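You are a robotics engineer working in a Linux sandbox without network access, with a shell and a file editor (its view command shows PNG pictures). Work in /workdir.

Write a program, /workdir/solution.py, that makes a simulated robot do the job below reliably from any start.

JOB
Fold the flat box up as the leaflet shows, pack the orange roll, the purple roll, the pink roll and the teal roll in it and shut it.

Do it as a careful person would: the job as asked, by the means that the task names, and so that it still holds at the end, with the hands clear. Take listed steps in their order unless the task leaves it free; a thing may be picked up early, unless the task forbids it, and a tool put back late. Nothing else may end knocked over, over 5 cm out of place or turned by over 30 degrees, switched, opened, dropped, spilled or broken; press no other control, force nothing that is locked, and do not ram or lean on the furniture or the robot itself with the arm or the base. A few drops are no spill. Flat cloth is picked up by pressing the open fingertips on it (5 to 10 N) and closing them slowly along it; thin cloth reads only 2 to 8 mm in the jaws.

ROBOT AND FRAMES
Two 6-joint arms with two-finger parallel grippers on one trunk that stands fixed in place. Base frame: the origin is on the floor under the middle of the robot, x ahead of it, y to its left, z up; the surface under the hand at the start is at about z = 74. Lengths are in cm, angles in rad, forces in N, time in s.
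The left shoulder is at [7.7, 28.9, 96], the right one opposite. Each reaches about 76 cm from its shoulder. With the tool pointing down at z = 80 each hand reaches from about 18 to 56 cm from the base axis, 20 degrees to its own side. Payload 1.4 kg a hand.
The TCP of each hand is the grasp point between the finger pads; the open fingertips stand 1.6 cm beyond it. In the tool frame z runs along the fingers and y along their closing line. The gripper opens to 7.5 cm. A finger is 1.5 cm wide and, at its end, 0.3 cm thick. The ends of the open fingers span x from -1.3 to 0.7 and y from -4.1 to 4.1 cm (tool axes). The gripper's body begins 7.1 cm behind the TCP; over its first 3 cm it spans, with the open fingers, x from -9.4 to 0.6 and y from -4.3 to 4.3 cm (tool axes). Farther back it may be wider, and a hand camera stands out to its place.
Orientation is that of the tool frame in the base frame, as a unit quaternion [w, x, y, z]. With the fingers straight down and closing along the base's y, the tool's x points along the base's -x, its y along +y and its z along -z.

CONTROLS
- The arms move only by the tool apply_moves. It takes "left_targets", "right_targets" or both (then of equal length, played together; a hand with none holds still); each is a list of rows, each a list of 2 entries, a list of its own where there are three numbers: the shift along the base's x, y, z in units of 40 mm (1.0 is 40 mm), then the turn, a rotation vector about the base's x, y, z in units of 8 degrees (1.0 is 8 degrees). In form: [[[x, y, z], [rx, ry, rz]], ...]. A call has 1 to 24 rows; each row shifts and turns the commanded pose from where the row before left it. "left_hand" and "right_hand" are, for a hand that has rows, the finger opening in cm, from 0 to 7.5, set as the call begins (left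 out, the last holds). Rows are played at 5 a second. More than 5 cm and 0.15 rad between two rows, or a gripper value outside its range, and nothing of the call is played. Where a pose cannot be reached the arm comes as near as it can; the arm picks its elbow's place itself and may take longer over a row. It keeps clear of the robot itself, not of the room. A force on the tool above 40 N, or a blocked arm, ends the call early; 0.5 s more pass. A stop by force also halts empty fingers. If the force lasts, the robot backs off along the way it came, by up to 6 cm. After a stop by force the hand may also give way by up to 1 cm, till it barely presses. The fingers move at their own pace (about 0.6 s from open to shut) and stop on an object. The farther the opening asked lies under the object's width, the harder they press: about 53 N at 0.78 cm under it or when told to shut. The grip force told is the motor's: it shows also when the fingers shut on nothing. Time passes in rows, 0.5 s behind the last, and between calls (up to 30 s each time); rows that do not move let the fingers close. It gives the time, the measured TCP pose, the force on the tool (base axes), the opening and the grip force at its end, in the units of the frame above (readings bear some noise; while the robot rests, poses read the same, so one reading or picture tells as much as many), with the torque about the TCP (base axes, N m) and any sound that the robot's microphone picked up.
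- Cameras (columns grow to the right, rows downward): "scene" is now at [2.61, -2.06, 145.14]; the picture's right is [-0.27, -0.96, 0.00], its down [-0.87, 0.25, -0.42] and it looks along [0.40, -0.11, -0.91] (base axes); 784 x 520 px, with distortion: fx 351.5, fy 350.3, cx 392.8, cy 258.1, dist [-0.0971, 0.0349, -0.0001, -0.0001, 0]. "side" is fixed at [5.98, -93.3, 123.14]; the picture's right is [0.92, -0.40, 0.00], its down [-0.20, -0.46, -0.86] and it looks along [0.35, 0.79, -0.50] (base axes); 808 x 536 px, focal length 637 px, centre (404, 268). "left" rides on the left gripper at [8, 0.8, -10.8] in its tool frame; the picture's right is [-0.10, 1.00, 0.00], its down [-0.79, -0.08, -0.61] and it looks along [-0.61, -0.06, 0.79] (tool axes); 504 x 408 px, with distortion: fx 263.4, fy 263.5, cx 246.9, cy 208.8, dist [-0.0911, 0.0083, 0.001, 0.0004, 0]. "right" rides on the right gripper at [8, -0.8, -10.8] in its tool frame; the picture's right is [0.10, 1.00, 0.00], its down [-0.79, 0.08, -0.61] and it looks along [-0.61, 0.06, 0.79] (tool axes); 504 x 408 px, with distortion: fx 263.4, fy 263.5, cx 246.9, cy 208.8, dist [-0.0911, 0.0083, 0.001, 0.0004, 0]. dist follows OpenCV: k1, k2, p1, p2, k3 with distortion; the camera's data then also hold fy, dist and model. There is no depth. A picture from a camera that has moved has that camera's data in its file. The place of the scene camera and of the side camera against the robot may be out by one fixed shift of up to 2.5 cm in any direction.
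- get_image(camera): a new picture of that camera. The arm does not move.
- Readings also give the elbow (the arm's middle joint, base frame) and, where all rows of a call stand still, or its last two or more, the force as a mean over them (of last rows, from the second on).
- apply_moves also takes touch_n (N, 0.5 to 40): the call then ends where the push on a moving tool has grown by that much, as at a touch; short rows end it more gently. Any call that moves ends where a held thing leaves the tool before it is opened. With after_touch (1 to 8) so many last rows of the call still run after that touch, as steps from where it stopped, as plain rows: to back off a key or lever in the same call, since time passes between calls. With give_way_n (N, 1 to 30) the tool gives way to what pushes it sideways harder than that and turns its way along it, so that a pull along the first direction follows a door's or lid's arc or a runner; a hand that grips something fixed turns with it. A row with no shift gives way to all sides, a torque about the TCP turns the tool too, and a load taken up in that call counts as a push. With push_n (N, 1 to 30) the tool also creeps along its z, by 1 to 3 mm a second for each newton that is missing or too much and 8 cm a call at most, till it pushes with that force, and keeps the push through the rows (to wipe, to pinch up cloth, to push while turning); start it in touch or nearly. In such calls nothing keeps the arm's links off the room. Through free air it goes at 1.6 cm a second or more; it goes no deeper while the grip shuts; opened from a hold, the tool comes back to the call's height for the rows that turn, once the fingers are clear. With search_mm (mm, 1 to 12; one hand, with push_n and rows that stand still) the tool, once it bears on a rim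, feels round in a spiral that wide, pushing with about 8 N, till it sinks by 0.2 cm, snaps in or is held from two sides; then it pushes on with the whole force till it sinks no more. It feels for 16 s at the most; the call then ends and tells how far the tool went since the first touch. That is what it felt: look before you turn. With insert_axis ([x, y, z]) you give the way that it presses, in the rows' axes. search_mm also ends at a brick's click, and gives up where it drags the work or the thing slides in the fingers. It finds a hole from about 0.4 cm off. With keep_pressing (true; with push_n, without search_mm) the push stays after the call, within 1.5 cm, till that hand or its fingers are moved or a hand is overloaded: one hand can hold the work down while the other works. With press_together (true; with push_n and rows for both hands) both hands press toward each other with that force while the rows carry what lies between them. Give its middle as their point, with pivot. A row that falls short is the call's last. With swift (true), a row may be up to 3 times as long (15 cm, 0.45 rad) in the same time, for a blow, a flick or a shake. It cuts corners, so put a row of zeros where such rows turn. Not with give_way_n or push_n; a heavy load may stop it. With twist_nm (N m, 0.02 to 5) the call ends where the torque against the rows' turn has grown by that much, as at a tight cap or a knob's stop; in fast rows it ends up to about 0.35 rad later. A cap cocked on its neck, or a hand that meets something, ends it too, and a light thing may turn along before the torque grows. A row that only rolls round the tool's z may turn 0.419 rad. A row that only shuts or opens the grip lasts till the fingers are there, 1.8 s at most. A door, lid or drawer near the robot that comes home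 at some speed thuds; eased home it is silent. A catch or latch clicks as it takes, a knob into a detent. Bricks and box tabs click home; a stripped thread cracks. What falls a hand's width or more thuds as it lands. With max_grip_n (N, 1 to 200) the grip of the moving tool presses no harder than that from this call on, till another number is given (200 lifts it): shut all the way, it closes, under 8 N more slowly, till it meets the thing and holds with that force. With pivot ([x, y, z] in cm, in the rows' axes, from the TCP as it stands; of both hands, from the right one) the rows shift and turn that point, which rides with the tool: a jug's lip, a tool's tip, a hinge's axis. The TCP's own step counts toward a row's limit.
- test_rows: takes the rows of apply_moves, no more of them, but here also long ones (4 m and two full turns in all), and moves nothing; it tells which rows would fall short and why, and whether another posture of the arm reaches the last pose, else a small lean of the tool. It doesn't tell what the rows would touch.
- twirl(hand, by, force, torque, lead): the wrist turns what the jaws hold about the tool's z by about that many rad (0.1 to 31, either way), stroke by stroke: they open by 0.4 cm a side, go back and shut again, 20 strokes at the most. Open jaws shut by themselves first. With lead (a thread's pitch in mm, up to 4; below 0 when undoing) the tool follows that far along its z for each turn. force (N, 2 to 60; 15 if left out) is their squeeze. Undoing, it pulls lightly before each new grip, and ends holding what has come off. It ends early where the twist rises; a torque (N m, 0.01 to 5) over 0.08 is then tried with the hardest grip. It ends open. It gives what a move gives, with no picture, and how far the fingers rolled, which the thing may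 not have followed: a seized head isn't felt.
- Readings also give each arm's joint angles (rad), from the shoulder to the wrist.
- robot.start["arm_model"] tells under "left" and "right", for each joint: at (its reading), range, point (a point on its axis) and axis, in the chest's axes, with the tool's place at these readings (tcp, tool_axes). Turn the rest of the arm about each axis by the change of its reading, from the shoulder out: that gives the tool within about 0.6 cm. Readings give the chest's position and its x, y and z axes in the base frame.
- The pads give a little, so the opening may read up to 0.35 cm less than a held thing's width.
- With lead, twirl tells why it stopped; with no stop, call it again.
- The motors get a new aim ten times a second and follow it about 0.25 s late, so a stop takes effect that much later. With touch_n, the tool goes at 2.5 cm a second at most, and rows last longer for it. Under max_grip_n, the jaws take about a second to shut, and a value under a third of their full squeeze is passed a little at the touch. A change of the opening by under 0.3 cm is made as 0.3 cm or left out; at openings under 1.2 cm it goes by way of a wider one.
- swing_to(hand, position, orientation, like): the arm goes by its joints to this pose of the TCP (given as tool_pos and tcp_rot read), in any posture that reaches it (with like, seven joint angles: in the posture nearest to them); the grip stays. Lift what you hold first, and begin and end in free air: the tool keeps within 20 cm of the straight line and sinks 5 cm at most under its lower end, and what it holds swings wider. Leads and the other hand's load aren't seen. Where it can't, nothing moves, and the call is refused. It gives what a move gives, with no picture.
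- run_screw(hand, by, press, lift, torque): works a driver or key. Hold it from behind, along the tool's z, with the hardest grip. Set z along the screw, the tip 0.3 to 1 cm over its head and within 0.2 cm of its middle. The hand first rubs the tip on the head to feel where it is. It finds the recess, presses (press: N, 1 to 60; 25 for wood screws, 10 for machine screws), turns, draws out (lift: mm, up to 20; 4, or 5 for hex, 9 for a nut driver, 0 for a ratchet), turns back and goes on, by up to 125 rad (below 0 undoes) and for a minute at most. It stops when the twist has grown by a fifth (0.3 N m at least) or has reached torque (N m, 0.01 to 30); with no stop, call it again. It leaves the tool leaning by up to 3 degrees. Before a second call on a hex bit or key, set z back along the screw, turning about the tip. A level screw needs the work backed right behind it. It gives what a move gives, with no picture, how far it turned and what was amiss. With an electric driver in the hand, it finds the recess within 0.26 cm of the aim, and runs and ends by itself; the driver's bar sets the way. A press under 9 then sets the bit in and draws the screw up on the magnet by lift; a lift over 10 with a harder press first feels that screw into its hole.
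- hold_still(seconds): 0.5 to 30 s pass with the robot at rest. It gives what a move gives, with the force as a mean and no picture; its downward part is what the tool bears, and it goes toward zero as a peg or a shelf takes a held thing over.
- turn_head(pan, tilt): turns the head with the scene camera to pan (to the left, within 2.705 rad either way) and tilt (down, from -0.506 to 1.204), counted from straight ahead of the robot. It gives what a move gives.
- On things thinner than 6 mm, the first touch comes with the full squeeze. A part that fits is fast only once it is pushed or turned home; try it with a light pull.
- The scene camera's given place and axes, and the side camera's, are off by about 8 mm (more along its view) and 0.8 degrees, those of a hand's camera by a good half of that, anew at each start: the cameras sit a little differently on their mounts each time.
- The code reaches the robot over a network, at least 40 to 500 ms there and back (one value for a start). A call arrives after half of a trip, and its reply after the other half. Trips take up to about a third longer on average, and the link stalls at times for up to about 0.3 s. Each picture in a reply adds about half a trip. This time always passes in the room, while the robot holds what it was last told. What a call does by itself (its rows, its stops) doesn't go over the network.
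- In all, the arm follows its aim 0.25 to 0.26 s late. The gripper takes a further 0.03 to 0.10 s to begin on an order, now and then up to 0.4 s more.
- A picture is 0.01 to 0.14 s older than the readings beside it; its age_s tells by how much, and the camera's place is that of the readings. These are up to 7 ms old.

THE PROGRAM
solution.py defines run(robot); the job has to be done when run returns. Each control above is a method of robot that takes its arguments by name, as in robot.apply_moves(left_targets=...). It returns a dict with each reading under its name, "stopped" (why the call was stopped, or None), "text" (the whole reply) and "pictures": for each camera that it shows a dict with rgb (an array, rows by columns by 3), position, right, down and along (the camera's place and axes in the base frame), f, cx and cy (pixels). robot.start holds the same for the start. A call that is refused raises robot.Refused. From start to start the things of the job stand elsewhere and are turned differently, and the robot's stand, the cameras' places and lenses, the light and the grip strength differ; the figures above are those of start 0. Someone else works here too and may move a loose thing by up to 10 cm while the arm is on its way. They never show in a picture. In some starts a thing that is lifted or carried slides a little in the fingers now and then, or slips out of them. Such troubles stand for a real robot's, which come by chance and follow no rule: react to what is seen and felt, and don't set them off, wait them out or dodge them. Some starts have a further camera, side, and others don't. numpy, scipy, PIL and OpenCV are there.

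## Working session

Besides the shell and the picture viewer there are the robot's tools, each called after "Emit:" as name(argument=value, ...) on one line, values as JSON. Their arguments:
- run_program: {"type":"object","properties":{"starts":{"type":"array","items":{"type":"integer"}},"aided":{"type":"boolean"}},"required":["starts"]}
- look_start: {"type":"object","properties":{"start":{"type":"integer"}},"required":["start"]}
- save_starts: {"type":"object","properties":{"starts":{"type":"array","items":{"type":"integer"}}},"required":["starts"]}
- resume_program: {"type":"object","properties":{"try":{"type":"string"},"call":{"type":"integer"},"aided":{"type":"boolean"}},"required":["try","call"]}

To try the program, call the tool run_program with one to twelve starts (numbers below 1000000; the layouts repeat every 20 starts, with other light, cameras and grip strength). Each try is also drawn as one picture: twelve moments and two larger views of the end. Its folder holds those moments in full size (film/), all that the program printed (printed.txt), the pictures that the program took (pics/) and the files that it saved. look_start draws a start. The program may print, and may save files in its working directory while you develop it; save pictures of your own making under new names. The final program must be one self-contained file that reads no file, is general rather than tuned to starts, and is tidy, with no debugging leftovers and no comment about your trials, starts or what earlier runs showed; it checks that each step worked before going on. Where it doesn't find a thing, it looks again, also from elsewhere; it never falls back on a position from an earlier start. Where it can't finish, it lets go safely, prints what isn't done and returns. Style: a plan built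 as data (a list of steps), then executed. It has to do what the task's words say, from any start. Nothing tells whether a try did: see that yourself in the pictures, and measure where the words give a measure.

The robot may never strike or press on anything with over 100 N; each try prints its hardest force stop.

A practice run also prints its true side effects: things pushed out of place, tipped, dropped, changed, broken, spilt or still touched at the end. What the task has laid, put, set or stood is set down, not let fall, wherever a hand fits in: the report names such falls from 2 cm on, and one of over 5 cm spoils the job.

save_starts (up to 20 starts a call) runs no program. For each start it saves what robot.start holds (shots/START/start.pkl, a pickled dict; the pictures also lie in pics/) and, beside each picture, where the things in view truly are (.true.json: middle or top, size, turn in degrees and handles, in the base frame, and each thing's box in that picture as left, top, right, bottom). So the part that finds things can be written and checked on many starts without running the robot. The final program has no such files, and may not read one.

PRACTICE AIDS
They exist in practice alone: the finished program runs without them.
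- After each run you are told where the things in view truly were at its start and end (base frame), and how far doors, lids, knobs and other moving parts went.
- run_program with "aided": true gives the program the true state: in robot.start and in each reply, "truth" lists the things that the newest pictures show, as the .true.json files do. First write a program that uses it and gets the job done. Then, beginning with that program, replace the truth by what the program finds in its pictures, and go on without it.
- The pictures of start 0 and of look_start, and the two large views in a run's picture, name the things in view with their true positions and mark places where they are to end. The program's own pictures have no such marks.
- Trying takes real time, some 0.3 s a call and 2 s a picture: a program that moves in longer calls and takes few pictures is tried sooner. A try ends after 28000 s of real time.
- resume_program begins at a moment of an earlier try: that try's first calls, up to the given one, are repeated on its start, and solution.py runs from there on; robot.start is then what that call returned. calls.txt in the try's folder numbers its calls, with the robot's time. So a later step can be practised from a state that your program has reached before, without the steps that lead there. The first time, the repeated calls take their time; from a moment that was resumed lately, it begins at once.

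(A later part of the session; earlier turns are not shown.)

```bash
cd /workdir && cat src/i_slide.py
```

```text
# ---------------------------------------------------------------- sliding the box to where the arms can work on it

PLACES = np.array([(x, y, angle) for x in np.arange(30, 44, 1.5) for y in range(-32, -5, 2) for angle in range(-45, 21, 5)])
PRESSED = {"left": (("inner wall", 15), ("front wall", 10.6), ("base", 4), ("base", 0)),
           "right": (("flap", -30.3), ("lid", -26), ("lid", -19))}


def table_room(robot, box):
    """How far the card stays from the tray and the leaflet."""
    owners = EDGE_OWNERS[::6]
    points = np.einsum("nij,nj->ni", box.turns[owners], EDGE_POINTS[::6]) + box.shifts[owners]
    low = points[points[:, 2] < TRAY_TOP + 2]
    rolls = [place for place in robot.rolls.values() if np.abs(robot.box.local(place)).max() > 8]
    gaps = [np.linalg.norm(low[:, :2] - place, axis=1).min() - TRAY_REACH for place in robot.tray + rolls]
    return min(gaps + [leaflet_distance(points, *robot.leaflet).min() - 2])


def stages_to(box, place, count):
    return [Box(box.place + (place - box.place) * share, box.angles) for share in np.linspace(0, 1, count + 1)]


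def apart(a, b):
    """How far apart two places are, with 3 degrees for a cm."""
    return np.linalg.norm((np.asarray(a) - b) * [1, 1, 1 / 3], axis=-1)


def lies_flat(box, name, y):
    return box.on(name, (0, y, 0))[2] < TABLE + HALF + .2


def sliding_holds(robot, place, both):
    """Where the hands press the card to slide it; None if they cannot."""
    box, later, holds, partner = robot.box, stages_to(robot.box, place, 2)[1:], {}, False
    alone = [[(x, 8.3, WALL_TOP) if robot.packed else (x, y) for x in (0, -3, 3)] for y in (0, -4)]
    for name in ("right", "left"):
        arm = robot.arms[name]
        rows = [[(x, y) for x in (0, -4, 4)] for panel, y in PRESSED[name] if lies_flat(box, panel, y)] if both else alone
        poses = (brace_pose(robot, arm, row, partner, 6, later) for row in rows)
        pose = next((pose for pose in poses if pose is not None), None)
        if pose is not None:
            holds[name] = pose
            partner = joints_of(arm, [carried(pose, box, each, "base") for each in later[:1]])
        if len(holds) == 1 + both:
            return holds
    return None


def slide(robot, place):
    """Press the card with the fingertips and slide it: with both hands where it has to turn."""
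    let_go(robot)
    holds = abs(place[2] - robot.box.place[2]) > 4 and sliding_holds(robot, place, True)
    if not holds:
        place = vec(*place[:2], robot.box.place[2])
        holds = sliding_holds(robot, place, False)
    if not holds:
        raise Failed("no way to slide the box")
    note("slide", robot.box.place.round(1), place, {n: ((p + TIP * R[:, 2] - robot.box.origin) @ robot.box.R).round(0) for n, (p, R) in holds.items()})
    arms, before = [robot.arms[name] for name in holds], robot.box
    robot.make_way(arms[0], [lifted(carried(holds[arms[0].name], before, box, "base"), 3) for box in stages_to(before, place, 2)])
    for arm in arms:
        robot.travel(arm, lifted(holds[arm.name], 5), 0)
    robot.look(arms[0].name)
    boxes = stages_to(robot.box, place, 1 + int(apart(place, before.place) / .45))
    paths, loads = {}, {}
    for arm in arms:
        pose = carried(holds[arm.name], before, robot.box, "base")
        pose = lifted(pose, robot.land(arm, pose, 1))
        poses = [carried(pose, robot.box, box, "base") for box in boxes]
        paths[arm.name] = joints_of(arm, poses)
        loads[arm.name] = wrench(2 * unit(poses[-1][0] - pose[0]) - 6 * UP, TIP * pose[1][:, 2])
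        robot.move(arm, pose, load=wrench(-6 * UP, TIP * pose[1][:, 2]), wait=2)
    robot.play(paths, loads=loads, wait=3)
    robot.box = boxes[-1]
    robot.play({arm.name: [arm.goal] for arm in arms}, wait=3)
    for arm in arms:
        robot.rise(arm, 8)
    robot.look(arms[0].name, slid=2)


def suitability(robot, place, needs, floor=0):
    """The lowest rating among plans with the box at a place. Each need gives the creases' angles, a planner and its arguments."""
    trial, lowest = copy.copy(robot), 1
    trial.bracing = None
    for angles, planner, *arguments in needs:
        trial.box = Box(place, {**robot.box.angles, **angles})
        lowest = min(lowest, planner(trial, *arguments)[0])
        if lowest <= floor:
            break
    return lowest


def best_place(robot, needs, wished, floor):
    """The free place that suits these needs best, if one is better than floor. The search spreads from a wished place."""
    box, places = robot.box, PLACES.copy()
    if not lies_flat(box, "lid", -26):
        places[:, 2] = box.place[2]
    tried, best, cramped = np.array([box.place]), (floor, None), min(table_room(robot, box), 0) - .3
    for place in places[np.argsort(apart(places, wished) + .3 * apart(places, box.place))]:
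        spacing = 1.4 + len(tried) / 25
        if apart(tried, place).min() < spacing or table_room(robot, Box(place, box.angles)) < 0:
            continue
        if min(table_room(robot, each) for each in stages_to(box, place, 5)[1:-1]) < cramped:
            continue
        tried = np.vstack([tried, place])
        best = max(best, (suitability(robot, place, needs, best[0]), place), key=lambda pair: pair[0])
        if best[0] >= 1.1 - len(tried) / 100 - .1 or len(tried) > 70:
            break
    return best


def make_room(robot, needs, wished=None, enough=.85):
    """Slide the box to where the coming moves go well, unless they do where it is."""
    rating = suitability(robot, robot.box.place, needs)
    if rating >= enough:
        return
    best, place = best_place(robot, needs, robot.box.place if wished is None else wished, max(rating, 0) * 1.2)
    note("room", [need[1].__name__ for need in needs], round(rating, 2), round(best, 2), place)
    for _ in range(3 if place is not None else 0):
        slide(robot, place)
        if apart(robot.box.place, place) < 1.2 or suitability(robot, robot.box.place, needs) >= .8 * best:
            break


def planned(robot, planner, *arguments):
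    """The plan for a move; where there is hardly one, the box is slid first."""
    rating, plan = planner(robot, *arguments)
    if rating < .15:
        make_room(robot, [({}, planner, *arguments)])
        rating, plan = planner(robot, *arguments)
    if rating <= 0:
        raise Failed("the arms cannot reach the box as they need to")
    return plan
```

```bash
cd /workdir && for s in 18 0; do echo "--- $s"; grep -E "thumb|fold|stuck|curl|==" runs/099_start$s/notes.txt | sed -n '/== 12/,/== 15/p' | cut -c1-150; done; sed -n '/== 12/,/curl/p' runs/099_start18/log.txt | sed -E 's/ T[-0-9,]+//g' | cut -c1-150 | head -70
```

```text
--- 18
== 12 fold the far wing in call 564
thumb ['far wing'] right 0 0 1 38.0 rest 0 inset 3.5 depth 0.0
586 fold fwg10/4 B37,-15,-8 d-1.1,0.1,-2.1
thumb ['far wing'] right 0 0 1 38.0 rest 4 inset 3.5 depth 0.1
612 fold fwg24/19 B36,-15,-12 d-1.7,0.2,-5.5
curl ['far wing'] right 0 -10 -1 -15.0 55.0 1.0
thumb ['far wing'] right -3 0 -1 38.0 rest 71 inset 4.6 depth 1.9
== 13 fold the near wing in call 663
room ['plan_thumb', 'plan_curl', 'plan_thumb'] -0.0 1 [ 39. -12.   0.]
thumb ['near wing'] right -1.5 0 -1 38.0 rest 0 inset 3.5 depth 0.0
717 fold nwg19/16 B39,-12,-1 d-0.4,0.0,1.0
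curl ['near wing'] right 0 10 1 -15.0 45.0 0.9
thumb ['near wing'] right 0 0 1 38.0 rest 65 inset 4.6 depth 1.9
thumb ['near wing'] right 0 0 1 38.0 rest 85 inset 4.6 depth 1.9
== 14 fold the flap in and the back wall up call 791
thumb ['flap'] right 0 0 -1 38.0 rest 0 inset 3.5 depth 0.0
813 fold flap24/22 B37,-10,1 d-0.8,1.4,-0.8
== 15 pack the orange roll call 850
--- 0
== 12 fold the far wing in call 629
thumb ['far wing'] right 0 0 1 38.0 rest 0 inset 3.5 depth 0.0
653 fold fwg10/16 B38,-17,-11 d-0.4,0.2,0.8
curl ['far wing'] right 0 -10 -1 -20.0 55.0 0.9
thumb ['far wing'] right 0 0 1 38.0 rest 72 inset 4.6 depth 1.9
== 13 fold the near wing in call 708
thumb ['near wing'] right 3 0 1 38.0 rest 0 inset 3.5 depth 0.0
728 fold nwg11/10 B38,-17,-10 d-0.4,0.3,-0.6
thumb ['near wing'] right 0 10 1 38.0 rest 10 inset 3.5 depth 0.4
751 fold nwg34/33 B38,-17,-10 d-0.1,0.1,0.0
curl ['near wing'] right 0 0 1 -5.0 50.0 1.5
thumb ['near wing'] right 0 0 1 38.0 rest 68 inset 4.6 depth 1.9
== 14 fold the flap in and the back wall up call 797
thumb ['flap'] right 0 0 -1 38.0 rest 0 inset 3.5 depth 0.0
818 fold flap19/16 B38,-15,-9 d0.4,1.4,0.0
== 15 pack the orange roll call 852
# == 12 fold the far wing in call 564
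# thumb ['far wing'] right 0 0 1 38.0 rest 0 inset 3.5 depth 0.0
565 travel:873 R24 e-2.8,13.9,0.7 r2,-1,82 F3,1,0 o7.4g0 d14/1.45/1.00 | 
566 travel:873 R22 e0.0,-0.5,-0.5 r-1,1,0 F5,-2,-2 o7.4g0 | 
# look right 104/116 -0.1,0.4,0.1 0.1,0.4,0.2 [76]
568 plant_thumb:1138 R7 e-0.3,-0.2,-0.2 r-1,1,0 F0,0,0 o7.4g0 | 
569 settle:794 R2 e0.1,-0.2,-0.2 r-1,0,0 F3,0,0 o7.4g0 | 
570 settle:794 R2 e0.2,0.1,-0.2 r0,0,0 F3,-1,-2 o7.4g0 | 
571 land:798 R3 e0.0,0.1,0.0 r0,0,0 F0,0,1 o7.4g0 | 
572 land:804 R2 e0.0,0.1,0.0 r0,0,0 F0,2,1 o7.4g0 | 
573 land:804 R2 e-0.1,0.1,0.0 r0,0,0 F0,0,2 o7.4g0 | 
574 land:804 R2 e0.0,0.1,0.2 r0,0,0 F0,0,3 o7.4g0 | 
575 land:804 R2 e0.0,0.1,0.4 r0,0,0 F0,-1,5 o7.4g0 | 
576 land:804 R2 e-0.1,0.1,0.7 r0,0,0 F-2,0,6 o7.4g0 | 
577 plant_thumb:1142 R4 e0.4,0.0,-0.1 r0,-1,0 F4,-1,0 o6.5g0 | 
578 plant_thumb:1144 R4 e0.5,-0.1,0.1 r0,-1,0 F2,0,10 o6.4g0 | 
579 plant_thumb:1144 R4 e0.6,-0.1,0.3 r0,-2,0 F-3,-1,20 o6.4g0 | 
580 fold:1162 R4 e0.7,-0.1,0.3 r0,-2,0 F2,1,20 o5.9g17 |  B37.4,-15.4,-7.0
# total 0 roll -3 opening 6.56 wider -0.43 inset 3.45
581 fold:1172 R2 e0.5,-0.1,0.2 r0,-1,0 F5,0,22 o5.8g16 | fwg10
# total 10 roll 2 opening 6.11 wider -0.02 inset 3.02
582 fold:1172 R2 e0.6,0.0,0.2 r0,-1,0 F4,0,22 o5.8g17 d6/0.17/0.08 | fwg20
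# total 20 roll 7 opening 6.02 wider -0.01 inset 3.01
583 fold:1172 R2 e1.0,0.0,0.0 r-1,-3,0 F5,1,14 o4.6g9 d8/0.25/0.09 | fwg27
# total 30 roll 12 opening 5.89 wider -1.08 inset 3.00
584 lift_thumb:1151 R3 e1.4,0.1,-0.1 r0,-3,0 F0,1,11 o7.4g0 | fwg10
585 lift_thumb:1152 R4 e1.3,0.1,-0.2 r0,-2,0 F2,0,2 o7.4g0 | 
586 rise:808 R5 e0.4,0.4,0.0 r1,0,0 F0,1,-2 o7.4g0 |  B37.1,-15.2,-8.0
# 586 fold fwg10/4 B37,-15,-8 d-1.1,0.1,-2.1
# thumb ['far wing'] right 0 0 1 38.0 rest 4 inset 3.5 depth 0.1
587 travel:873 R8 e-0.2,-0.3,0.0 r0,1,0 F-3,0,0 o7.4g0 | 
# look right 129/136 0.7,-0.4,0.0 0.0,-0.2,0.5 [92]
589 plant_thumb:1138 R7 e-0.3,-0.2,-0.1 r0,1,0 F0,0,1 o7.4g0 | 
590 settle:794 R2 e0.1,-0.2,-0.3 r0,0,0 F3,-2,-1 o7.4g0 | 
591 settle:794 R2 e-0.1,0.0,-0.4 r0,0,0 F4,-2,-2 o7.4g0 | 
592 settle:794 R2 e0.3,-0.1,0.1 r0,0,0 F1,0,-2 o7.4g0 | 
593 settle:794 R2 e-0.2,0.1,-0.1 r0,0,0 F3,-1,-2 o7.4g0 | 
594 land:798 R3 e0.0,0.0,0.2 r0,0,0 F-1,-1,1 o7.4g0 | 
595 land:804 R2 e0.1,0.0,0.2 r0,0,0 F0,0,1 o7.4g0 | 
596 land:804 R2 e0.2,0.0,0.3 r0,0,0 F0,0,2 o7.4g0 | 
597 land:804 R2 e0.1,0.0,0.3 r0,0,0 F0,1,1 o7.4g0 | 
598 land:804 R2 e0.1,0.0,0.3 r0,0,0 F-1,-1,1 o7.4g0 | 
599 land:804 R2 e0.2,0.0,0.5 r0,0,0 F-1,-1,4 o7.4g0 | 
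600 land:804 R2 e0.2,0.0,0.8 r0,-1,0 F-1,-1,7 o7.4g0 | 
601 plant_thumb:1142 R4 e0.2,0.0,0.0 r0,-1,0 F3,-2,0 o6.2g0 | 
602 plant_thumb:1144 R4 e0.2,-0.1,0.1 r0,-1,0 F2,-2,8 o6.2g0 | 
603 plant_thumb:1144 R4 e0.5,-0.1,0.4 r0,-1,0 F3,-1,20 o6.2g0 | 
604 fold:1162 R4 e0.4,-0.1,0.4 r0,-2,0 F4,-2,22 o6.0g11 | fwg11
# total 4 roll -1 opening 6.55 wider -0.26 inset 3.45
605 fold:1172 R2 e0.3,-0.2,0.4 r-1,-1,-1 F4,0,23 o6.0g6 | fwg23
# total 14 roll 3 opening 6.25 wider -0.04 inset 3.19
606 fold:1172 R2 e0.3,-0.2,0.4 r-1,-1,-1 F3,0,22 o5.7g10 d6/0.17/0.08 | fwg32
# total 24 roll 8 opening 6.11 wider -0.18 inset 3.15
607 fold:1172 R2 e0.6,-0.3,0.4 r-1,-2,-1 F4,0,21 o5.5g10 d8/0.23/0.07 | fwg44
# total 34 roll 13 opening 5.79 wider -0.02 inset 2.97
608 fold:1172 R2 e0.4,-0.2,0.2 r-1,-1,-1 F4,0,17 o5.0g7 d8/0.24/0.10 | fwg49 B36.9,-15.1,-9.0
# total 44 roll 18 opening 5.58 wider -0.37 inset 2.95
609 fold:1172 R2 e0.0,-0.4,-0.1 r-2,-1,-1 F5,0,10 o3.4g0 d7/0.24/0.14 | fwg36 B36.3,-14.7,-12.0
# total 54 roll 25 opening 4.99 wider -1.38 inset 2.56
610 lift_thumb:1151 R3 e0.4,-0.3,0.1 r0,-1,0 F0,-1,12 o7.3g0 | fwg24
611 lift_thumb:1152 R4 e0.4,-0.2,-0.1 r0,-1,0 F-1,-1,2 o7.4g0 | 
612 rise:808 R5 e0.2,-0.1,0.4 r0,-1,0 F0,0,-1 o7.4g0 |  B36.0,-14.6,-12.0
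# 612 fold fwg24/19 B36,-15,-12 d-1.7,0.2,-5.5
# curl ['far wing'] right 0 -10 -1 -15.0 55.0 1.0
```

```bash
cd /workdir && for s in 18 0 4 9; do echo "--- $s"; grep -B1 -A4 -E "fold:1162" runs/099_start$s/log.txt | grep -v -E "^#|^--" | awk '{printf "%s %s %s %s %s %s %s | ", $5,$6,$7,$8,$10,$11,""; if (NR%4==0) print ""}' | sed -E 's/d[0-9]+\/[0-9.\/]+//g' | cut -c1-220 | head -16; done
```

```text
--- 18
r0,-2,0 F-4,0,21 T21,-60,9 o6.5g0 |   | r0,-3,0 F2,1,22 T11,37,3 o6.2g16 |   | r1,-1,0 F5,1,21 T-1,75,10 o6.1g16 | fs10  | r1,-1,0 F5,1,21 T2,74,10 o6.0g17 | fs20  | 
r1,-2,0 F4,2,21 T-5,73,4 o6.5g0 |   | r1,-2,0 F4,1,21 T-6,59,-2 o6.3g15 |   | r2,-1,0 F4,1,22 T4,79,3 o6.2g10 | fs20  | r2,-1,0 F4,1,22 T1,72,3 o5.9g8 | fs30  | 
r1,1,0 F-1,0,18 T4,-70,2 o6.4g1    | r1,1,0 F-1,1,19 T0,-54,4 o5.9g17 B36.7,-9.9,-4.0   | r0,0,0 F-5,0,24 T-1,-109,5 o5.8g16 ns11   | r0,1,0 F-3,1,25 T1,-98,6 o5.8g17 ns22   | 
r2,0,0 F0,-1,21 T57,-19,1 o6.3g0 |   | r2,0,0 F-1,0,20 T-31,-4,3 o5.9g16 | iw-0  | r2,-1,0 F2,4,21 T-58,-3,2 o5.8g18 | wt5  | r3,-1,0 F1,4,18 T-46,1,-25 o5.2g11 | wt10  | 
r3,-1,0 F2,0,21 T8,-13,-2 o6.3g0 |   | r2,0,0 F0,0,21 T-34,-4,-5 o6.1g17 |   | r2,-2,0 F2,3,22 T-72,-9,-1 o6.1g16 | wt5  | r2,-2,0 F1,2,21 T-61,-9,-5 o6.0g17 | wt10  | 
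r2,-2,0 F3,3,22 T-72,0,-2 o6.3g0 |   | r2,-2,0 F2,6,22 T-68,-3,-6 o6.2g11 |   | r2,-2,0 F1,3,22 T-71,-5,-2 o6.2g8 | wt10  | r2,-1,0 F1,3,22 T-58,-3,2 o5.7g12 | wt14  | 
r1,-1,0 F0,1,20 T-44,-1,0 o6.3g0    | r2,-1,0 F1,5,21 T-64,-6,2 o6.3g14 |   | r1,-1,0 F1,3,21 T-68,-13,1 o6.2g10 | wt14  | r2,-1,0 F1,3,22 T-53,-6,-4 o5.7g11 | wt18  | 
r0,-2,0 F-3,-1,20 T-19,-69,-7 o6.4g0    | r0,-2,0 F2,1,20 T-8,33,-2 o5.9g17 B37.4,-15.4,-7.0   | r0,-1,0 F5,0,22 T-6,78,8 o5.8g16 fwg10   | r0,-1,0 F4,0,22 T-8,69,-2 o5.8g17 | fwg20  | 
r0,-1,0 F3,-1,20 T2,66,3 o6.2g0    | r0,-2,0 F4,-2,22 T0,51,8 o6.0g11 fwg11   | r-1,-1,-1 F4,0,23 T-2,74,-10 o6.0g6 fwg23   | r-1,-1,-1 F3,0,22 T-5,68,-8 o5.7g10 | fwg32  | 
r-1,2,0 F-2,-1,19 T0,-74,-2 o6.5g0    | r-1,2,0 F-1,-1,15 T8,-54,-2 o5.4g15 B38.1,-12.6,-3.0   | r-1,1,0 F-4,-2,23 T10,-94,-5 o5.4g17 nwg10   | r-1,1,0 F-4,-3,23 T9,-90,-5 o5.3g18 nwg20   | 
r-3,0,-1 F0,2,21 T-23,-4,1 o6.5g0    | r-2,-1,0 F1,-1,21 T27,-1,7 o6.2g18    | r-1,-1,0 F2,-3,23 T82,-8,8 o6.2g16 flap10   | r-1,-1,0 F1,-1,22 T74,-3,0 o6.1g18 flap21   | 
--- 0
r0,-2,0 F-3,0,20 T13,-55,0 o6.3g0    | r0,-2,0 F4,0,20 T-2,54,-13 o5.9g16    | r1,-1,0 F3,0,20 T-2,81,8 o5.9g16 fs11   | r1,-2,0 F4,0,19 T-9,72,2 o5.8g16 | fs20  | 
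r1,-1,0 F2,0,20 T-7,72,2 o6.4g0    | r1,-1,0 F4,1,20 T-7,64,2 o6.2g8    | r1,-1,0 F3,0,22 T-2,77,6 o6.1g12 fs21   | r1,-1,0 F4,1,21 T-1,79,0 o6.0g7 | fs30  | 
r2,2,0 F1,2,16 T-6,-15,-10 o6.4g0 B37.0,-20.6,-4.0   | r2,2,0 F-2,0,16 T0,-46,6 o5.7g16    | r1,1,0 F-4,1,23 T3,-83,-5 o5.7g16 ns10   | r1,1,0 F-4,1,23 T-4,-85,0 o5.6g16 ns20   | 
r3,0,0 F1,-1,19 T55,-10,-6 o6.4g0    | r2,0,0 F1,1,20 T-34,9,-5 o6.2g16    | r1,-2,0 F1,3,20 T-71,2,-8 o6.1g16 wt5 iw4  | r1,-2,0 F2,3,20 T-66,0,-11 o6.1g16 wt9 iw9  | 
r2,-1,0 F2,2,20 T-72,7,0 o6.4g0    | r1,-1,0 F0,3,19 T-45,4,3 o5.9g13    | r0,-2,0 F1,3,22 T-71,-1,1 o5.9g11 wt9 iw5  | r0,-2,0 F1,3,20 T-63,1,-4 o5.8g8 wt14 iw8  | 
r1,-2,0 F-1,0,18 T-13,-44,-2 o6.3g0    | r0,-2,0 F2,0,20 T-6,28,4 o5.5g15    | r0,-1,0 F3,0,21 T-5,77,-9 o5.5g16 fwg10   | r0,-1,0 F4,1,22 T-1,71,-2 o5.4g15 | fwg19  | 
r0,2,1 F4,2,26 T-3,67,-21 o6.5g0    | r0,1,1 F-1,1,24 T4,-21,-2 o6.3g16    | r-1,1,1 F-3,1,24 T-9,-102,4 o6.2g15 nwg12   | r-1,1,1 F-3,1,23 T-8,-93,-2 o6.2g16 nwg22   | 
r-1,1,-1 F-1,-2,26 T15,-55,4 o6.4g1    | r-1,1,0 F-3,-2,25 T11,-75,6 o6.3g13    | r-1,0,-1 F-3,0,24 T-5,-87,-5 o6.2g8 nwg23   | r-1,1,-1 F-3,-1,23 T-3,-94,-5 o6.1g10 nwg33   | 
r-2,0,1 F1,4,21 T-49,-12,4 o6.5g0    | r-2,0,1 F1,-2,20 T28,-2,0 o6.2g16    | r-1,-1,1 F3,-4,22 T83,11,5 o6.2g16 flap10   | r0,0,1 F2,-3,21 T84,7,4 o6.1g14 flap20   | 
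--- 4
r0,-3,0 F-1,0,22 T15,-63,10 o6.2g0    | r0,-3,0 F4,0,20 T-3,53,-6 o5.5g17 |   | r1,-2,-1 F4,0,19 T4,71,-3 o5.5g16 | fs10  | r1,-2,0 F4,0,20 T1,66,0 o5.4g17 | fs19  | 
r1,-2,0 F-1,0,20 T-2,-46,8 o6.4g0    | r1,-2,0 F4,1,20 T-13,58,0 o6.2g8    | r1,-2,0 F4,0,13 T-3,50,-1 o5.6g5 | fs17  | r2,-3,1 F5,0,18 T1,55,10 o5.1g9 | fs25  | 
r0,-2,0 F2,-1,20 T-6,37,-8 o6.4g0    | r1,-2,0 F4,0,20 T-5,54,-12 o6.1g12    | r1,-1,0 F3,0,21 T1,73,8 o6.0g7 fs20   | r1,-2,0 F3,-1,17 T-4,44,4 o4.7g6 | B30.5,-15.9,25.0  | 
r0,-2,0 F3,-1,20 T11,69,3 o6.5g0    | r0,-2,0 F4,0,20 T4,55,-1 o6.1g10    | r0,-2,0 F4,0,20 T-2,64,-10 o5.7g7 fs21   | r-1,-2,0 F3,1,14 T2,26,-12 o4.2g6 | fs19  | 
r-1,-2,0 F-1,0,19 T8,-39,-9 o6.5g0    | r-1,-2,0 F3,1,20 T3,61,-7 o6.1g10    | r-1,-2,0 F3,1,20 T-4,64,-7 o5.8g8 fs22   | r-1,-2,0 F4,1,20 T-2,59,-3 o5.2g8 | fs28  | 
r0,-2,0 F0,1,18 T4,-11,-2 o6.5g0    | r0,-2,0 F4,1,19 T7,55,-11 o6.1g10    | r-1,-2,1 F3,0,19 T-1,65,3 o5.8g10 fs24   | r-1,-2,0 F4,1,10 T-4,31,1 o4.3g1 | B26.7,-18.6,26.0  | 
r-1,-2,1 F-3,0,20 T4,-47,0 o6.4g0    | r-1,-2,1 F4,1,20 T3,51,-3 o6.3g8    | r-1,-1,1 F3,1,19 T-3,70,-1 o5.9g8 fs24   | r-1,-2,0 F5,1,14 T8,34,-13 o4.7g4 | fs29  | 
r0,-2,0 F0,-1,20 T-9,-10,-12 o6.3g0    | r0,-2,0 F3,-2,21 T1,56,4 o5.9g10    | r-1,-1,0 F3,-1,22 T-3,72,-7 o5.6g8 fs23   | r-1,-2,0 F5,0,19 T6,54,-2 o4.8g4 | fs30  | 
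r0,-2,0 F1,0,21 T5,13,-24 o6.5g0    | r0,-2,0 F4,0,21 T6,56,-5 o6.3g11    | r-1,-2,0 F4,1,21 T-4,73,-22 o6.0g10 fs25   | r-1,-2,0 F4,3,22 T-10,69,-23 o5.7g10 fs35   | 
r2,1,0 F0,1,18 T-1,-59,0 o6.4g0    | r2,1,1 F-3,1,17 T0,-54,2 o5.7g17    | r1,0,0 F-3,1,25 T-2,-90,0 o5.6g17 ns10   | r1,0,0 F-4,1,24 T2,-87,3 o5.6g17 ns20   | 
r1,0,0 F1,1,17 T-2,-56,-1 o6.4g1    | r1,0,0 F-2,0,18 T-3,-58,7 o6.0g14    | r0,0,0 F-4,1,26 T-11,-94,8 o5.9g8 ns21   | r0,0,0 F-5,1,25 T-4,-83,4 o5.6g9 ns25 B37.5,-18.6,-5.0  | 
r3,0,0 F1,0,20 T15,-9,9 o6.3g0    | r3,0,0 F3,2,20 T-51,5,2 o5.9g17    | r2,-1,0 F1,3,21 T-67,-1,-6 o5.9g17 wt5 iw5  | r2,-2,0 F1,3,20 T-48,-2,-9 o5.0g0 | wt1  | 
r2,-1,0 F2,-2,20 T57,-12,-6 o6.5g0    | r3,-1,0 F2,3,20 T-31,9,3 o5.8g16    | r1,-2,0 F1,3,20 T-63,-3,-5 o5.7g18 wt5 iw4  | r2,-2,0 F1,3,19 T-47,1,-6 o4.8g8 | wt9  | 
r3,0,0 F1,-2,20 T52,-12,0 o6.5g0    | r3,0,0 F1,3,20 T-59,9,1 o6.1g16    | r2,-1,0 F2,4,20 T-67,1,-5 o6.1g18 wt5 iw5  | r2,-2,0 F1,4,20 T-40,-2,3 o5.2g0 wt1 iw0  | 
r3,0,0 F1,-2,20 T61,-15,-10 o6.3g0    | r3,0,0 F2,4,21 T-55,10,6 o5.9g16    | r1,-1,0 F2,2,21 T-68,-3,-8 o5.8g17 wt5 iw4  | r1,-1,0 F2,4,17 T-56,6,-7 o5.3g8 | wt10  | 
r3,0,0 F1,-2,20 T48,-14,3 o6.3g0    | r3,0,0 F1,3,20 T-37,5,0 o6.2g17    | r1,-2,0 F2,3,20 T-68,-5,3 o6.1g16 wt5 iw4  | r2,-2,0 F1,4,20 T-55,0,-4 o5.4g6 wt9 iw8  | 
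--- 9
r0,-3,0 F-1,0,21 T11,-60,-5 o6.3g0 |   | r0,-4,0 F0,0,17 T12,-35,1 o4.3g0 |   | r0,-6,0 F2,0,18 T21,-12,3 o2.4g3 | B43.6,-13.4,10.0  | r0,-3,0 F3,1,18 T8,-2,1 o0.0g40 | B43.7,-13.4,9.0  | 
r-1,-4,-2 F5,1,9 T-1,30,-4 o7.4g0 | B41.9,-13.8,8.0  | r0,-3,0 F-2,1,21 T-7,-62,-6 o6.2g0 |   | r0,-3,0 F1,0,20 T-5,57,9 o5.8g21 |   | r0,-3,0 F2,-1,21 T5,53,7 o5.8g20 |   | 
r1,-2,0 F4,0,20 T-3,70,7 o5.7g18 | fs10  | r0,0,0 F1,0,15 T6,20,-2 o3.5g0 | fs4  | r1,-2,0 F-2,0,18 T-8,-52,-12 o6.3g0 |   | r1,-3,0 F3,1,20 T1,53,-2 o5.5g19 |   | 
r1,-3,0 F3,0,19 T-5,50,-1 o5.5g20 |   | r1,-3,0 F5,0,20 T3,54,3 o5.0g13 | fs11  | r1,-3,0 F5,0,16 T4,40,2 o4.2g9 | fs16  | r0,-2,0 F-2,0,20 T-11,-58,-7 o6.5g0 |   | 
r0,-3,0 F0,0,19 T-2,42,-3 o5.8g18 |   | r0,-3,0 F3,0,19 T-1,41,2 o5.8g19 |   | r1,-2,0 F4,-1,18 T5,58,11 o5.8g17 | fs12  | r0,0,0 F1,1,17 T-1,9,2 o1.8g0 | fs4  | 
r1,-3,0 F-2,0,21 T-11,-63,-9 o6.5g0 |   | r1,-3,0 F3,1,21 T0,52,0 o5.9g19 |   | r1,-3,0 F1,-1,20 T-2,44,1 o5.8g18 |   | r1,-2,0 F4,0,21 T4,66,6 o5.8g16 | fs11  | 
r0,-2,-1 F2,0,18 T2,26,1 o4.0g0 | fs5  | r0,-1,0 F-4,0,20 T0,-60,-13 o6.3g0 |   | r0,-4,0 F1,0,19 T-1,-42,-4 o4.6g0 |   | r0,-5,0 F2,1,15 T-7,-21,-1 o2.6g0 | fs2  | 
r0,-3,0 F2,2,17 T6,-3,0 o0.0g26 |   | r-1,-5,-2 F4,0,9 T7,20,0 o7.3g0 B36.3,-16.0,9.0,0.3   | r0,-2,-1 F-3,-1,20 T-11,-60,-16 o6.5g0    | r0,-3,-1 F2,1,20 T1,46,-1 o6.0g19 |   | 
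r1,-2,0 F4,0,20 T3,67,2 o6.0g17 | fs12  | r0,-2,0 F2,1,16 T9,34,-4 o4.5g0 | fs5  | r1,-3,0 F-2,1,21 T-10,-66,-10 o6.3g0    | r1,-3,0 F3,2,20 T1,57,-5 o5.8g21 |   | 
r1,-1,0 F3,0,22 T6,64,3 o5.8g18 | fs12  | r0,-1,0 F0,-1,21 T-5,22,-2 o2.5g0 | fs6  | r0,-2,0 F-2,0,20 T-9,-59,-10 o6.3g0    | r0,-3,0 F3,0,22 T-5,57,-2 o5.8g21 |   | 
r1,-2,0 F2,0,20 T4,60,2 o5.8g19 | fs13  | r0,-1,0 F2,0,21 T5,30,-3 o3.4g0 | fs5  | r1,-3,0 F-2,0,23 T-14,-62,-12 o6.5g0    | r1,-3,0 F4,1,20 T-1,56,1 o6.1g20 |   | 
r1,-2,0 F3,0,20 T3,69,5 o6.0g18 | fs12  | r0,-3,-1 F3,0,21 T0,59,-3 o5.2g10 | fs19  | r0,-3,0 F0,0,21 T-11,-4,-7 o6.2g0    | r0,-3,0 F4,1,21 T-7,58,-4 o6.1g20 |   | 
r0,-1,0 F3,0,21 T-7,73,3 o6.0g16 | fs17  | r-1,-3,-1 F4,-1,19 T5,48,-2 o4.9g7 | fs20  | r0,-2,0 F-2,-2,22 T9,-61,-13 o6.3g0    | r0,-5,0 F1,1,17 T0,-3,-2 o3.0g6 fs2 B30.5,-18.2,12.0,0.3  | 
r0,-2,0 F3,1,17 T0,-2,-1 o0.0g6    | r-1,-1,0 F2,0,8 T2,28,-3 o7.4g0 fs3 bw0  | r0,-2,1 F-3,-1,20 T10,-62,-14 o6.3g0    | r-1,-4,1 F1,0,17 T6,-1,0 o3.6g5 fs0 bw0  | 
r-1,-3,0 F2,1,17 T-1,14,-2 o1.6g0 fs6   | r-2,-2,0 F5,1,4 T-2,22,-2 o7.3g0 B26.0,-19.6,11.0   | 
```

```bash
cd /workdir && cat ed.py && cat mock.py && sed -n '/== 4/,/== 5/p' runs/099_start9/notes.txt | cut -c1-130 | head -50
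```

```text
def sub(f,a,b,n=1):
    f=f if '/' in f or f.endswith('.py') else [x for x in __import__('glob').glob('/workdir/src/'+f+'*.py')][0]
    s=open(f).read(); assert s.count(a)>=1,(f,a); assert n==0 or s.count(a)==1,('many',f,a); open(f,'w').write(s.replace(a,b))
def cut(f,a,b,new):
    "replace from the start of a up to the start of b"
    f=f if '/' in f or f.endswith('.py') else [x for x in __import__('glob').glob('/workdir/src/'+f+'*.py')][0]
    s=open(f).read(); assert s.count(a)==1,(f,a,s.count(a)); i=s.index(a); j=s.index(b,i) if b else len(s); open(f,'w').write(s[:i]+new+s[j:])
"""Dry run without physics or pictures. usage: mock.py start [call]"""
import sys,pickle,json,glob,os,copy,types,numpy as np,cv2
from scipy.spatial.transform import Rotation as Rt
G={'__name__':'sol'}; exec(compile(open('/workdir/solution.py').read(),'solution.py','exec'),G)
def frames():
    f=sys._getframe()
    while f: yield f; f=f.f_back
def inside(n): return next((f for f in frames() if f.f_code.co_name==n),None)
LEAF={0:(60.5,-21,-6),1:(64.5,-30.5,14),2:(60,-29.5,14),3:(67.5,-12,10),4:(59,-20,0),5:(52.5,-15,14),6:(58.5,-25.5,2),7:(55,-24.5,-2),8:(60,-30,4),9:(64,-18,8)}
class Refused(Exception): pass
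class Mock:
    Refused=Refused
    def __init__(s,i):
        s.start=st=pickle.load(open(f'/workdir/shots/{i}/start.pkl','rb')); s.T=T={}
        for f in glob.glob(f'/workdir/shots/{i}/pics/*.true.json'):
            for t in json.load(open(f))['things']: T[t['name']]=t
        st['truth']=[]; s.o={k:copy.deepcopy(v) for k,v in st.items() if k not in('pictures','truth','arm_model')}; s.o['text']=''
        s.rolls={n[:-5]:np.array(t['centre'][:2]) for n,t in T.items() if n.endswith(' roll')}
    def reply(s):
        r=G.get('CUR'); f=inside('land'); s.o['heard']='click, click' if inside('press_home') else None
        for h,a in r.arms.items():
            p,R=a.pose(a.aim); s.o[h+'_tool_pos']=list(p); s.o[h+'_tcp_rot']=list(np.roll(Rt.from_matrix(R).as_quat(),1)); s.o[h+"_force"]=[0,0,8 if f and f.f_locals.get('height',1)<.1 else 0]; s.o[h+'_torque']=[0,0,0]
        s.o['time_s']+=1; s.o['stopped']=None; return dict(s.o)
    def apply_moves(s,**k):
        for h in('left','right'):
            if h+'_hand' in k: assert h+'_targets' in k; s.o[h+'_opening']=k[h+'_hand'] or (5.2 if inside('carry') and not inside('slide') else .2)
            f=inside('fold')
            if f and h+'_targets' in k and 'opening' in f.f_locals and not inside('lift_thumb'): s.o[h+'_opening']=f.f_locals['opening']-.25
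            assert len(k.get(h+'_targets',[]))<=24 and np.isfinite(np.array(k.get(h+'_targets',[0]))).all()
        f=inside('set_down')
        if f and inside('carry'): s.rolls[inside('carry').f_locals['colour']]=(f.f_locals['pose'][0]+f.f_locals['pose'][1]@G['ON_ROLL'])[:2]
        return s.reply()
    def swing_to(s,**k): return s.reply()
    hold_still=turn_head=swing_to
i=int(sys.argv[1]); m=Mock(i); tb=m.T['flat box']; rng=np.random.default_rng(int(os.environ.get('SEED',0)))
def look(r,camera,ranges=None,slid=.6,guesses=None,view=None):
    r.box=r.box or G['Box']((*tb['centre'][:2],(tb['yaw']+360)%360-180))
    if inside('stand_up') and ranges and inside('stand_up').f_locals['name'].endswith('side'): r.box=r.box.folded({n:min(r.box.angles[n],81) for n in ranges})
    if camera!='scene' and not inside('calibrate'): r.box=G['Box'](r.box.place+rng.normal(0,1,3)*[.1,.1,.4]*(5 if inside('slide') else 1),r.box.angles)
G['Robot'].look=look; G['Robot'].view=lambda r,c:None; G['find_box']=lambda v,k:True; G['find_roll']=lambda v,c,*a:None if a else m.rolls[c]
L=LEAF.get(i,(m.T['label roll tray']['centre'][0]+19,m.T['label roll tray']['centre'][1]-33,5)); G['find_leaflet']=lambda v:(np.array([*L[:2],74.]),-G['turn'](G['UP'],L[2])@G['X'])
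os.makedirs(f'/tmp/mock{i}',exist_ok=True); os.chdir(f'/tmp/mock{i}'); G['MOCK']=True; [os.remove(f) for f in glob.glob('*.txt')]
if len(sys.argv)>2:
    H=pickle.load(open(glob.glob(f'/workdir/runs/{G["RESUME"]}*/state.pkl')[0],'rb')); t=[t for t,v in H.items() if pickle.loads(v)['n']==int(sys.argv[2])][0]
    m.start['time_s']=m.o['time_s']=t
G['run'](m)
== 4 fold the far side up call 27
thumb ['far side'] right 1.5 0 1 38.0 rest 0 inset 2.7 depth 0.0
47 fold B41,-14,9 d-2.8,0.7,-0.3
48 stuck fs0/8 B41,-14,9 d-0.7,1.0,0.5
thumb ['far side'] right 0 0 1 38.0 rest 0 inset 2.7 depth 0.0
66 fold fs4/0 B41,-14,9 d-0.7,1.0,0.4
67 stuck fs4/15 B41,-14,9 d-0.7,1.1,0.2
thumb ['far side'] right 0 0 1 38.0 rest 0 inset 2.7 depth 0.0
86 fold fs3/0 B40,-15,9 d-1.6,1.1,0.5
87 stuck fs3/13 B40,-15,9 d-0.8,1.1,-0.2
thumb ['far side'] right 0 0 1 38.0 rest 0 inset 2.7 depth 0.0
110 fold fs4/0 B39,-15,10 d-0.8,1.2,1.0
111 stuck fs4/15 B39,-15,10 d-0.7,1.2,0.6
thumb ['far side'] right 0 0 1 38.0 rest 0 inset 2.7 depth 0.0
130 fold fs5/0 B38,-15,10 d-1.0,1.2,0.9
131 stuck fs5/15 B38,-15,10 d-0.6,1.1,0.3
thumb ['far side'] right 0 0 1 38.0 rest 0 inset 2.7 depth 0.0
149 fold fs3/0 B35,-16,9 d-3.6,0.4,-0.6
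150 stuck fs3/5 B35,-16,9 d-0.7,1.1,-0.2
thumb ['far side'] right 0 0 1 38.0 rest 0 inset 2.7 depth 0.0
168 fold fs5/0 B34,-17,10 d-1.0,1.0,1.0
169 stuck fs5/15 B34,-17,10 d-0.6,1.1,0.4
thumb ['far side'] right 0 0 1 38.0 rest 0 inset 2.7 depth 0.0
187 fold fs6/0 B34,-17,10 d-0.9,1.0,0.6
188 stuck fs6/14 B34,-17,10 d-0.7,1.2,0.1
thumb ['far side'] right 0 0 1 38.0 rest 0 inset 2.7 depth 0.0
204 fold fs5/0 B34,-17,10 d-0.5,1.2,0.1
205 stuck fs5/16 B34,-17,10 d-0.6,1.1,-0.1
thumb ['far side'] right 0 0 1 38.0 rest 0 inset 2.7 depth 0.0
224 fold fs6/0 B33,-17,11 d-1.0,1.0,1.0
225 stuck fs6/14 B33,-17,11 d-0.7,1.1,0.2
thumb ['far side'] right 0 0 1 38.0 rest 0 inset 2.7 depth 0.0
STOP 239 stopped in row 1 (right hand): the force on the tool passed its limit at 40 N (the readings are from after the
242 fold fs9/0 B30,-18,13 d-2.9,0.3,2.2
243 stuck fs9/13 B30,-18,13 d-0.7,0.8,0.1
thumb ['far side'] right 0 0 1 33.0 rest 0 inset 2.7 depth 0.0
262 fold fs6/0 B27,-19,12 d-3.3,0.4,-1.2
263 stuck fs6/9 B27,-19,12 d-0.7,0.9,-0.1
thumb ['far side'] right 3 0 1 23.0 rest 0 inset 2.7 depth 0.0
281 fold fs6/0 B26,-20,11 d-1.9,0.7,-0.9
282 stuck fs6/11 B26,-20,11 d-0.7,0.9,-0.1
room ['plan_thumb'] -0.0 0.98 [ 30. -20.  10.]
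slide [ 26.3 -20.6  11.1] [ 30.   -20.    11.13] {'right': array([0., 0., 0.])}
slide [ 26.1 -20.8   8.5] [ 30.   -20.     8.53] {'right': array([0., 0., 0.])}
FAILED the box is not seen where it should be
314 failed fs6/0 B18,-17,-108 d-12.4,2.9,-116.5
HEARD 315 thud, thud
FAILED the box is not seen where it should be
325 failed B24,-8,139 d-6.3,11.9,130.5
FAILED the box is not seen where it should be
```

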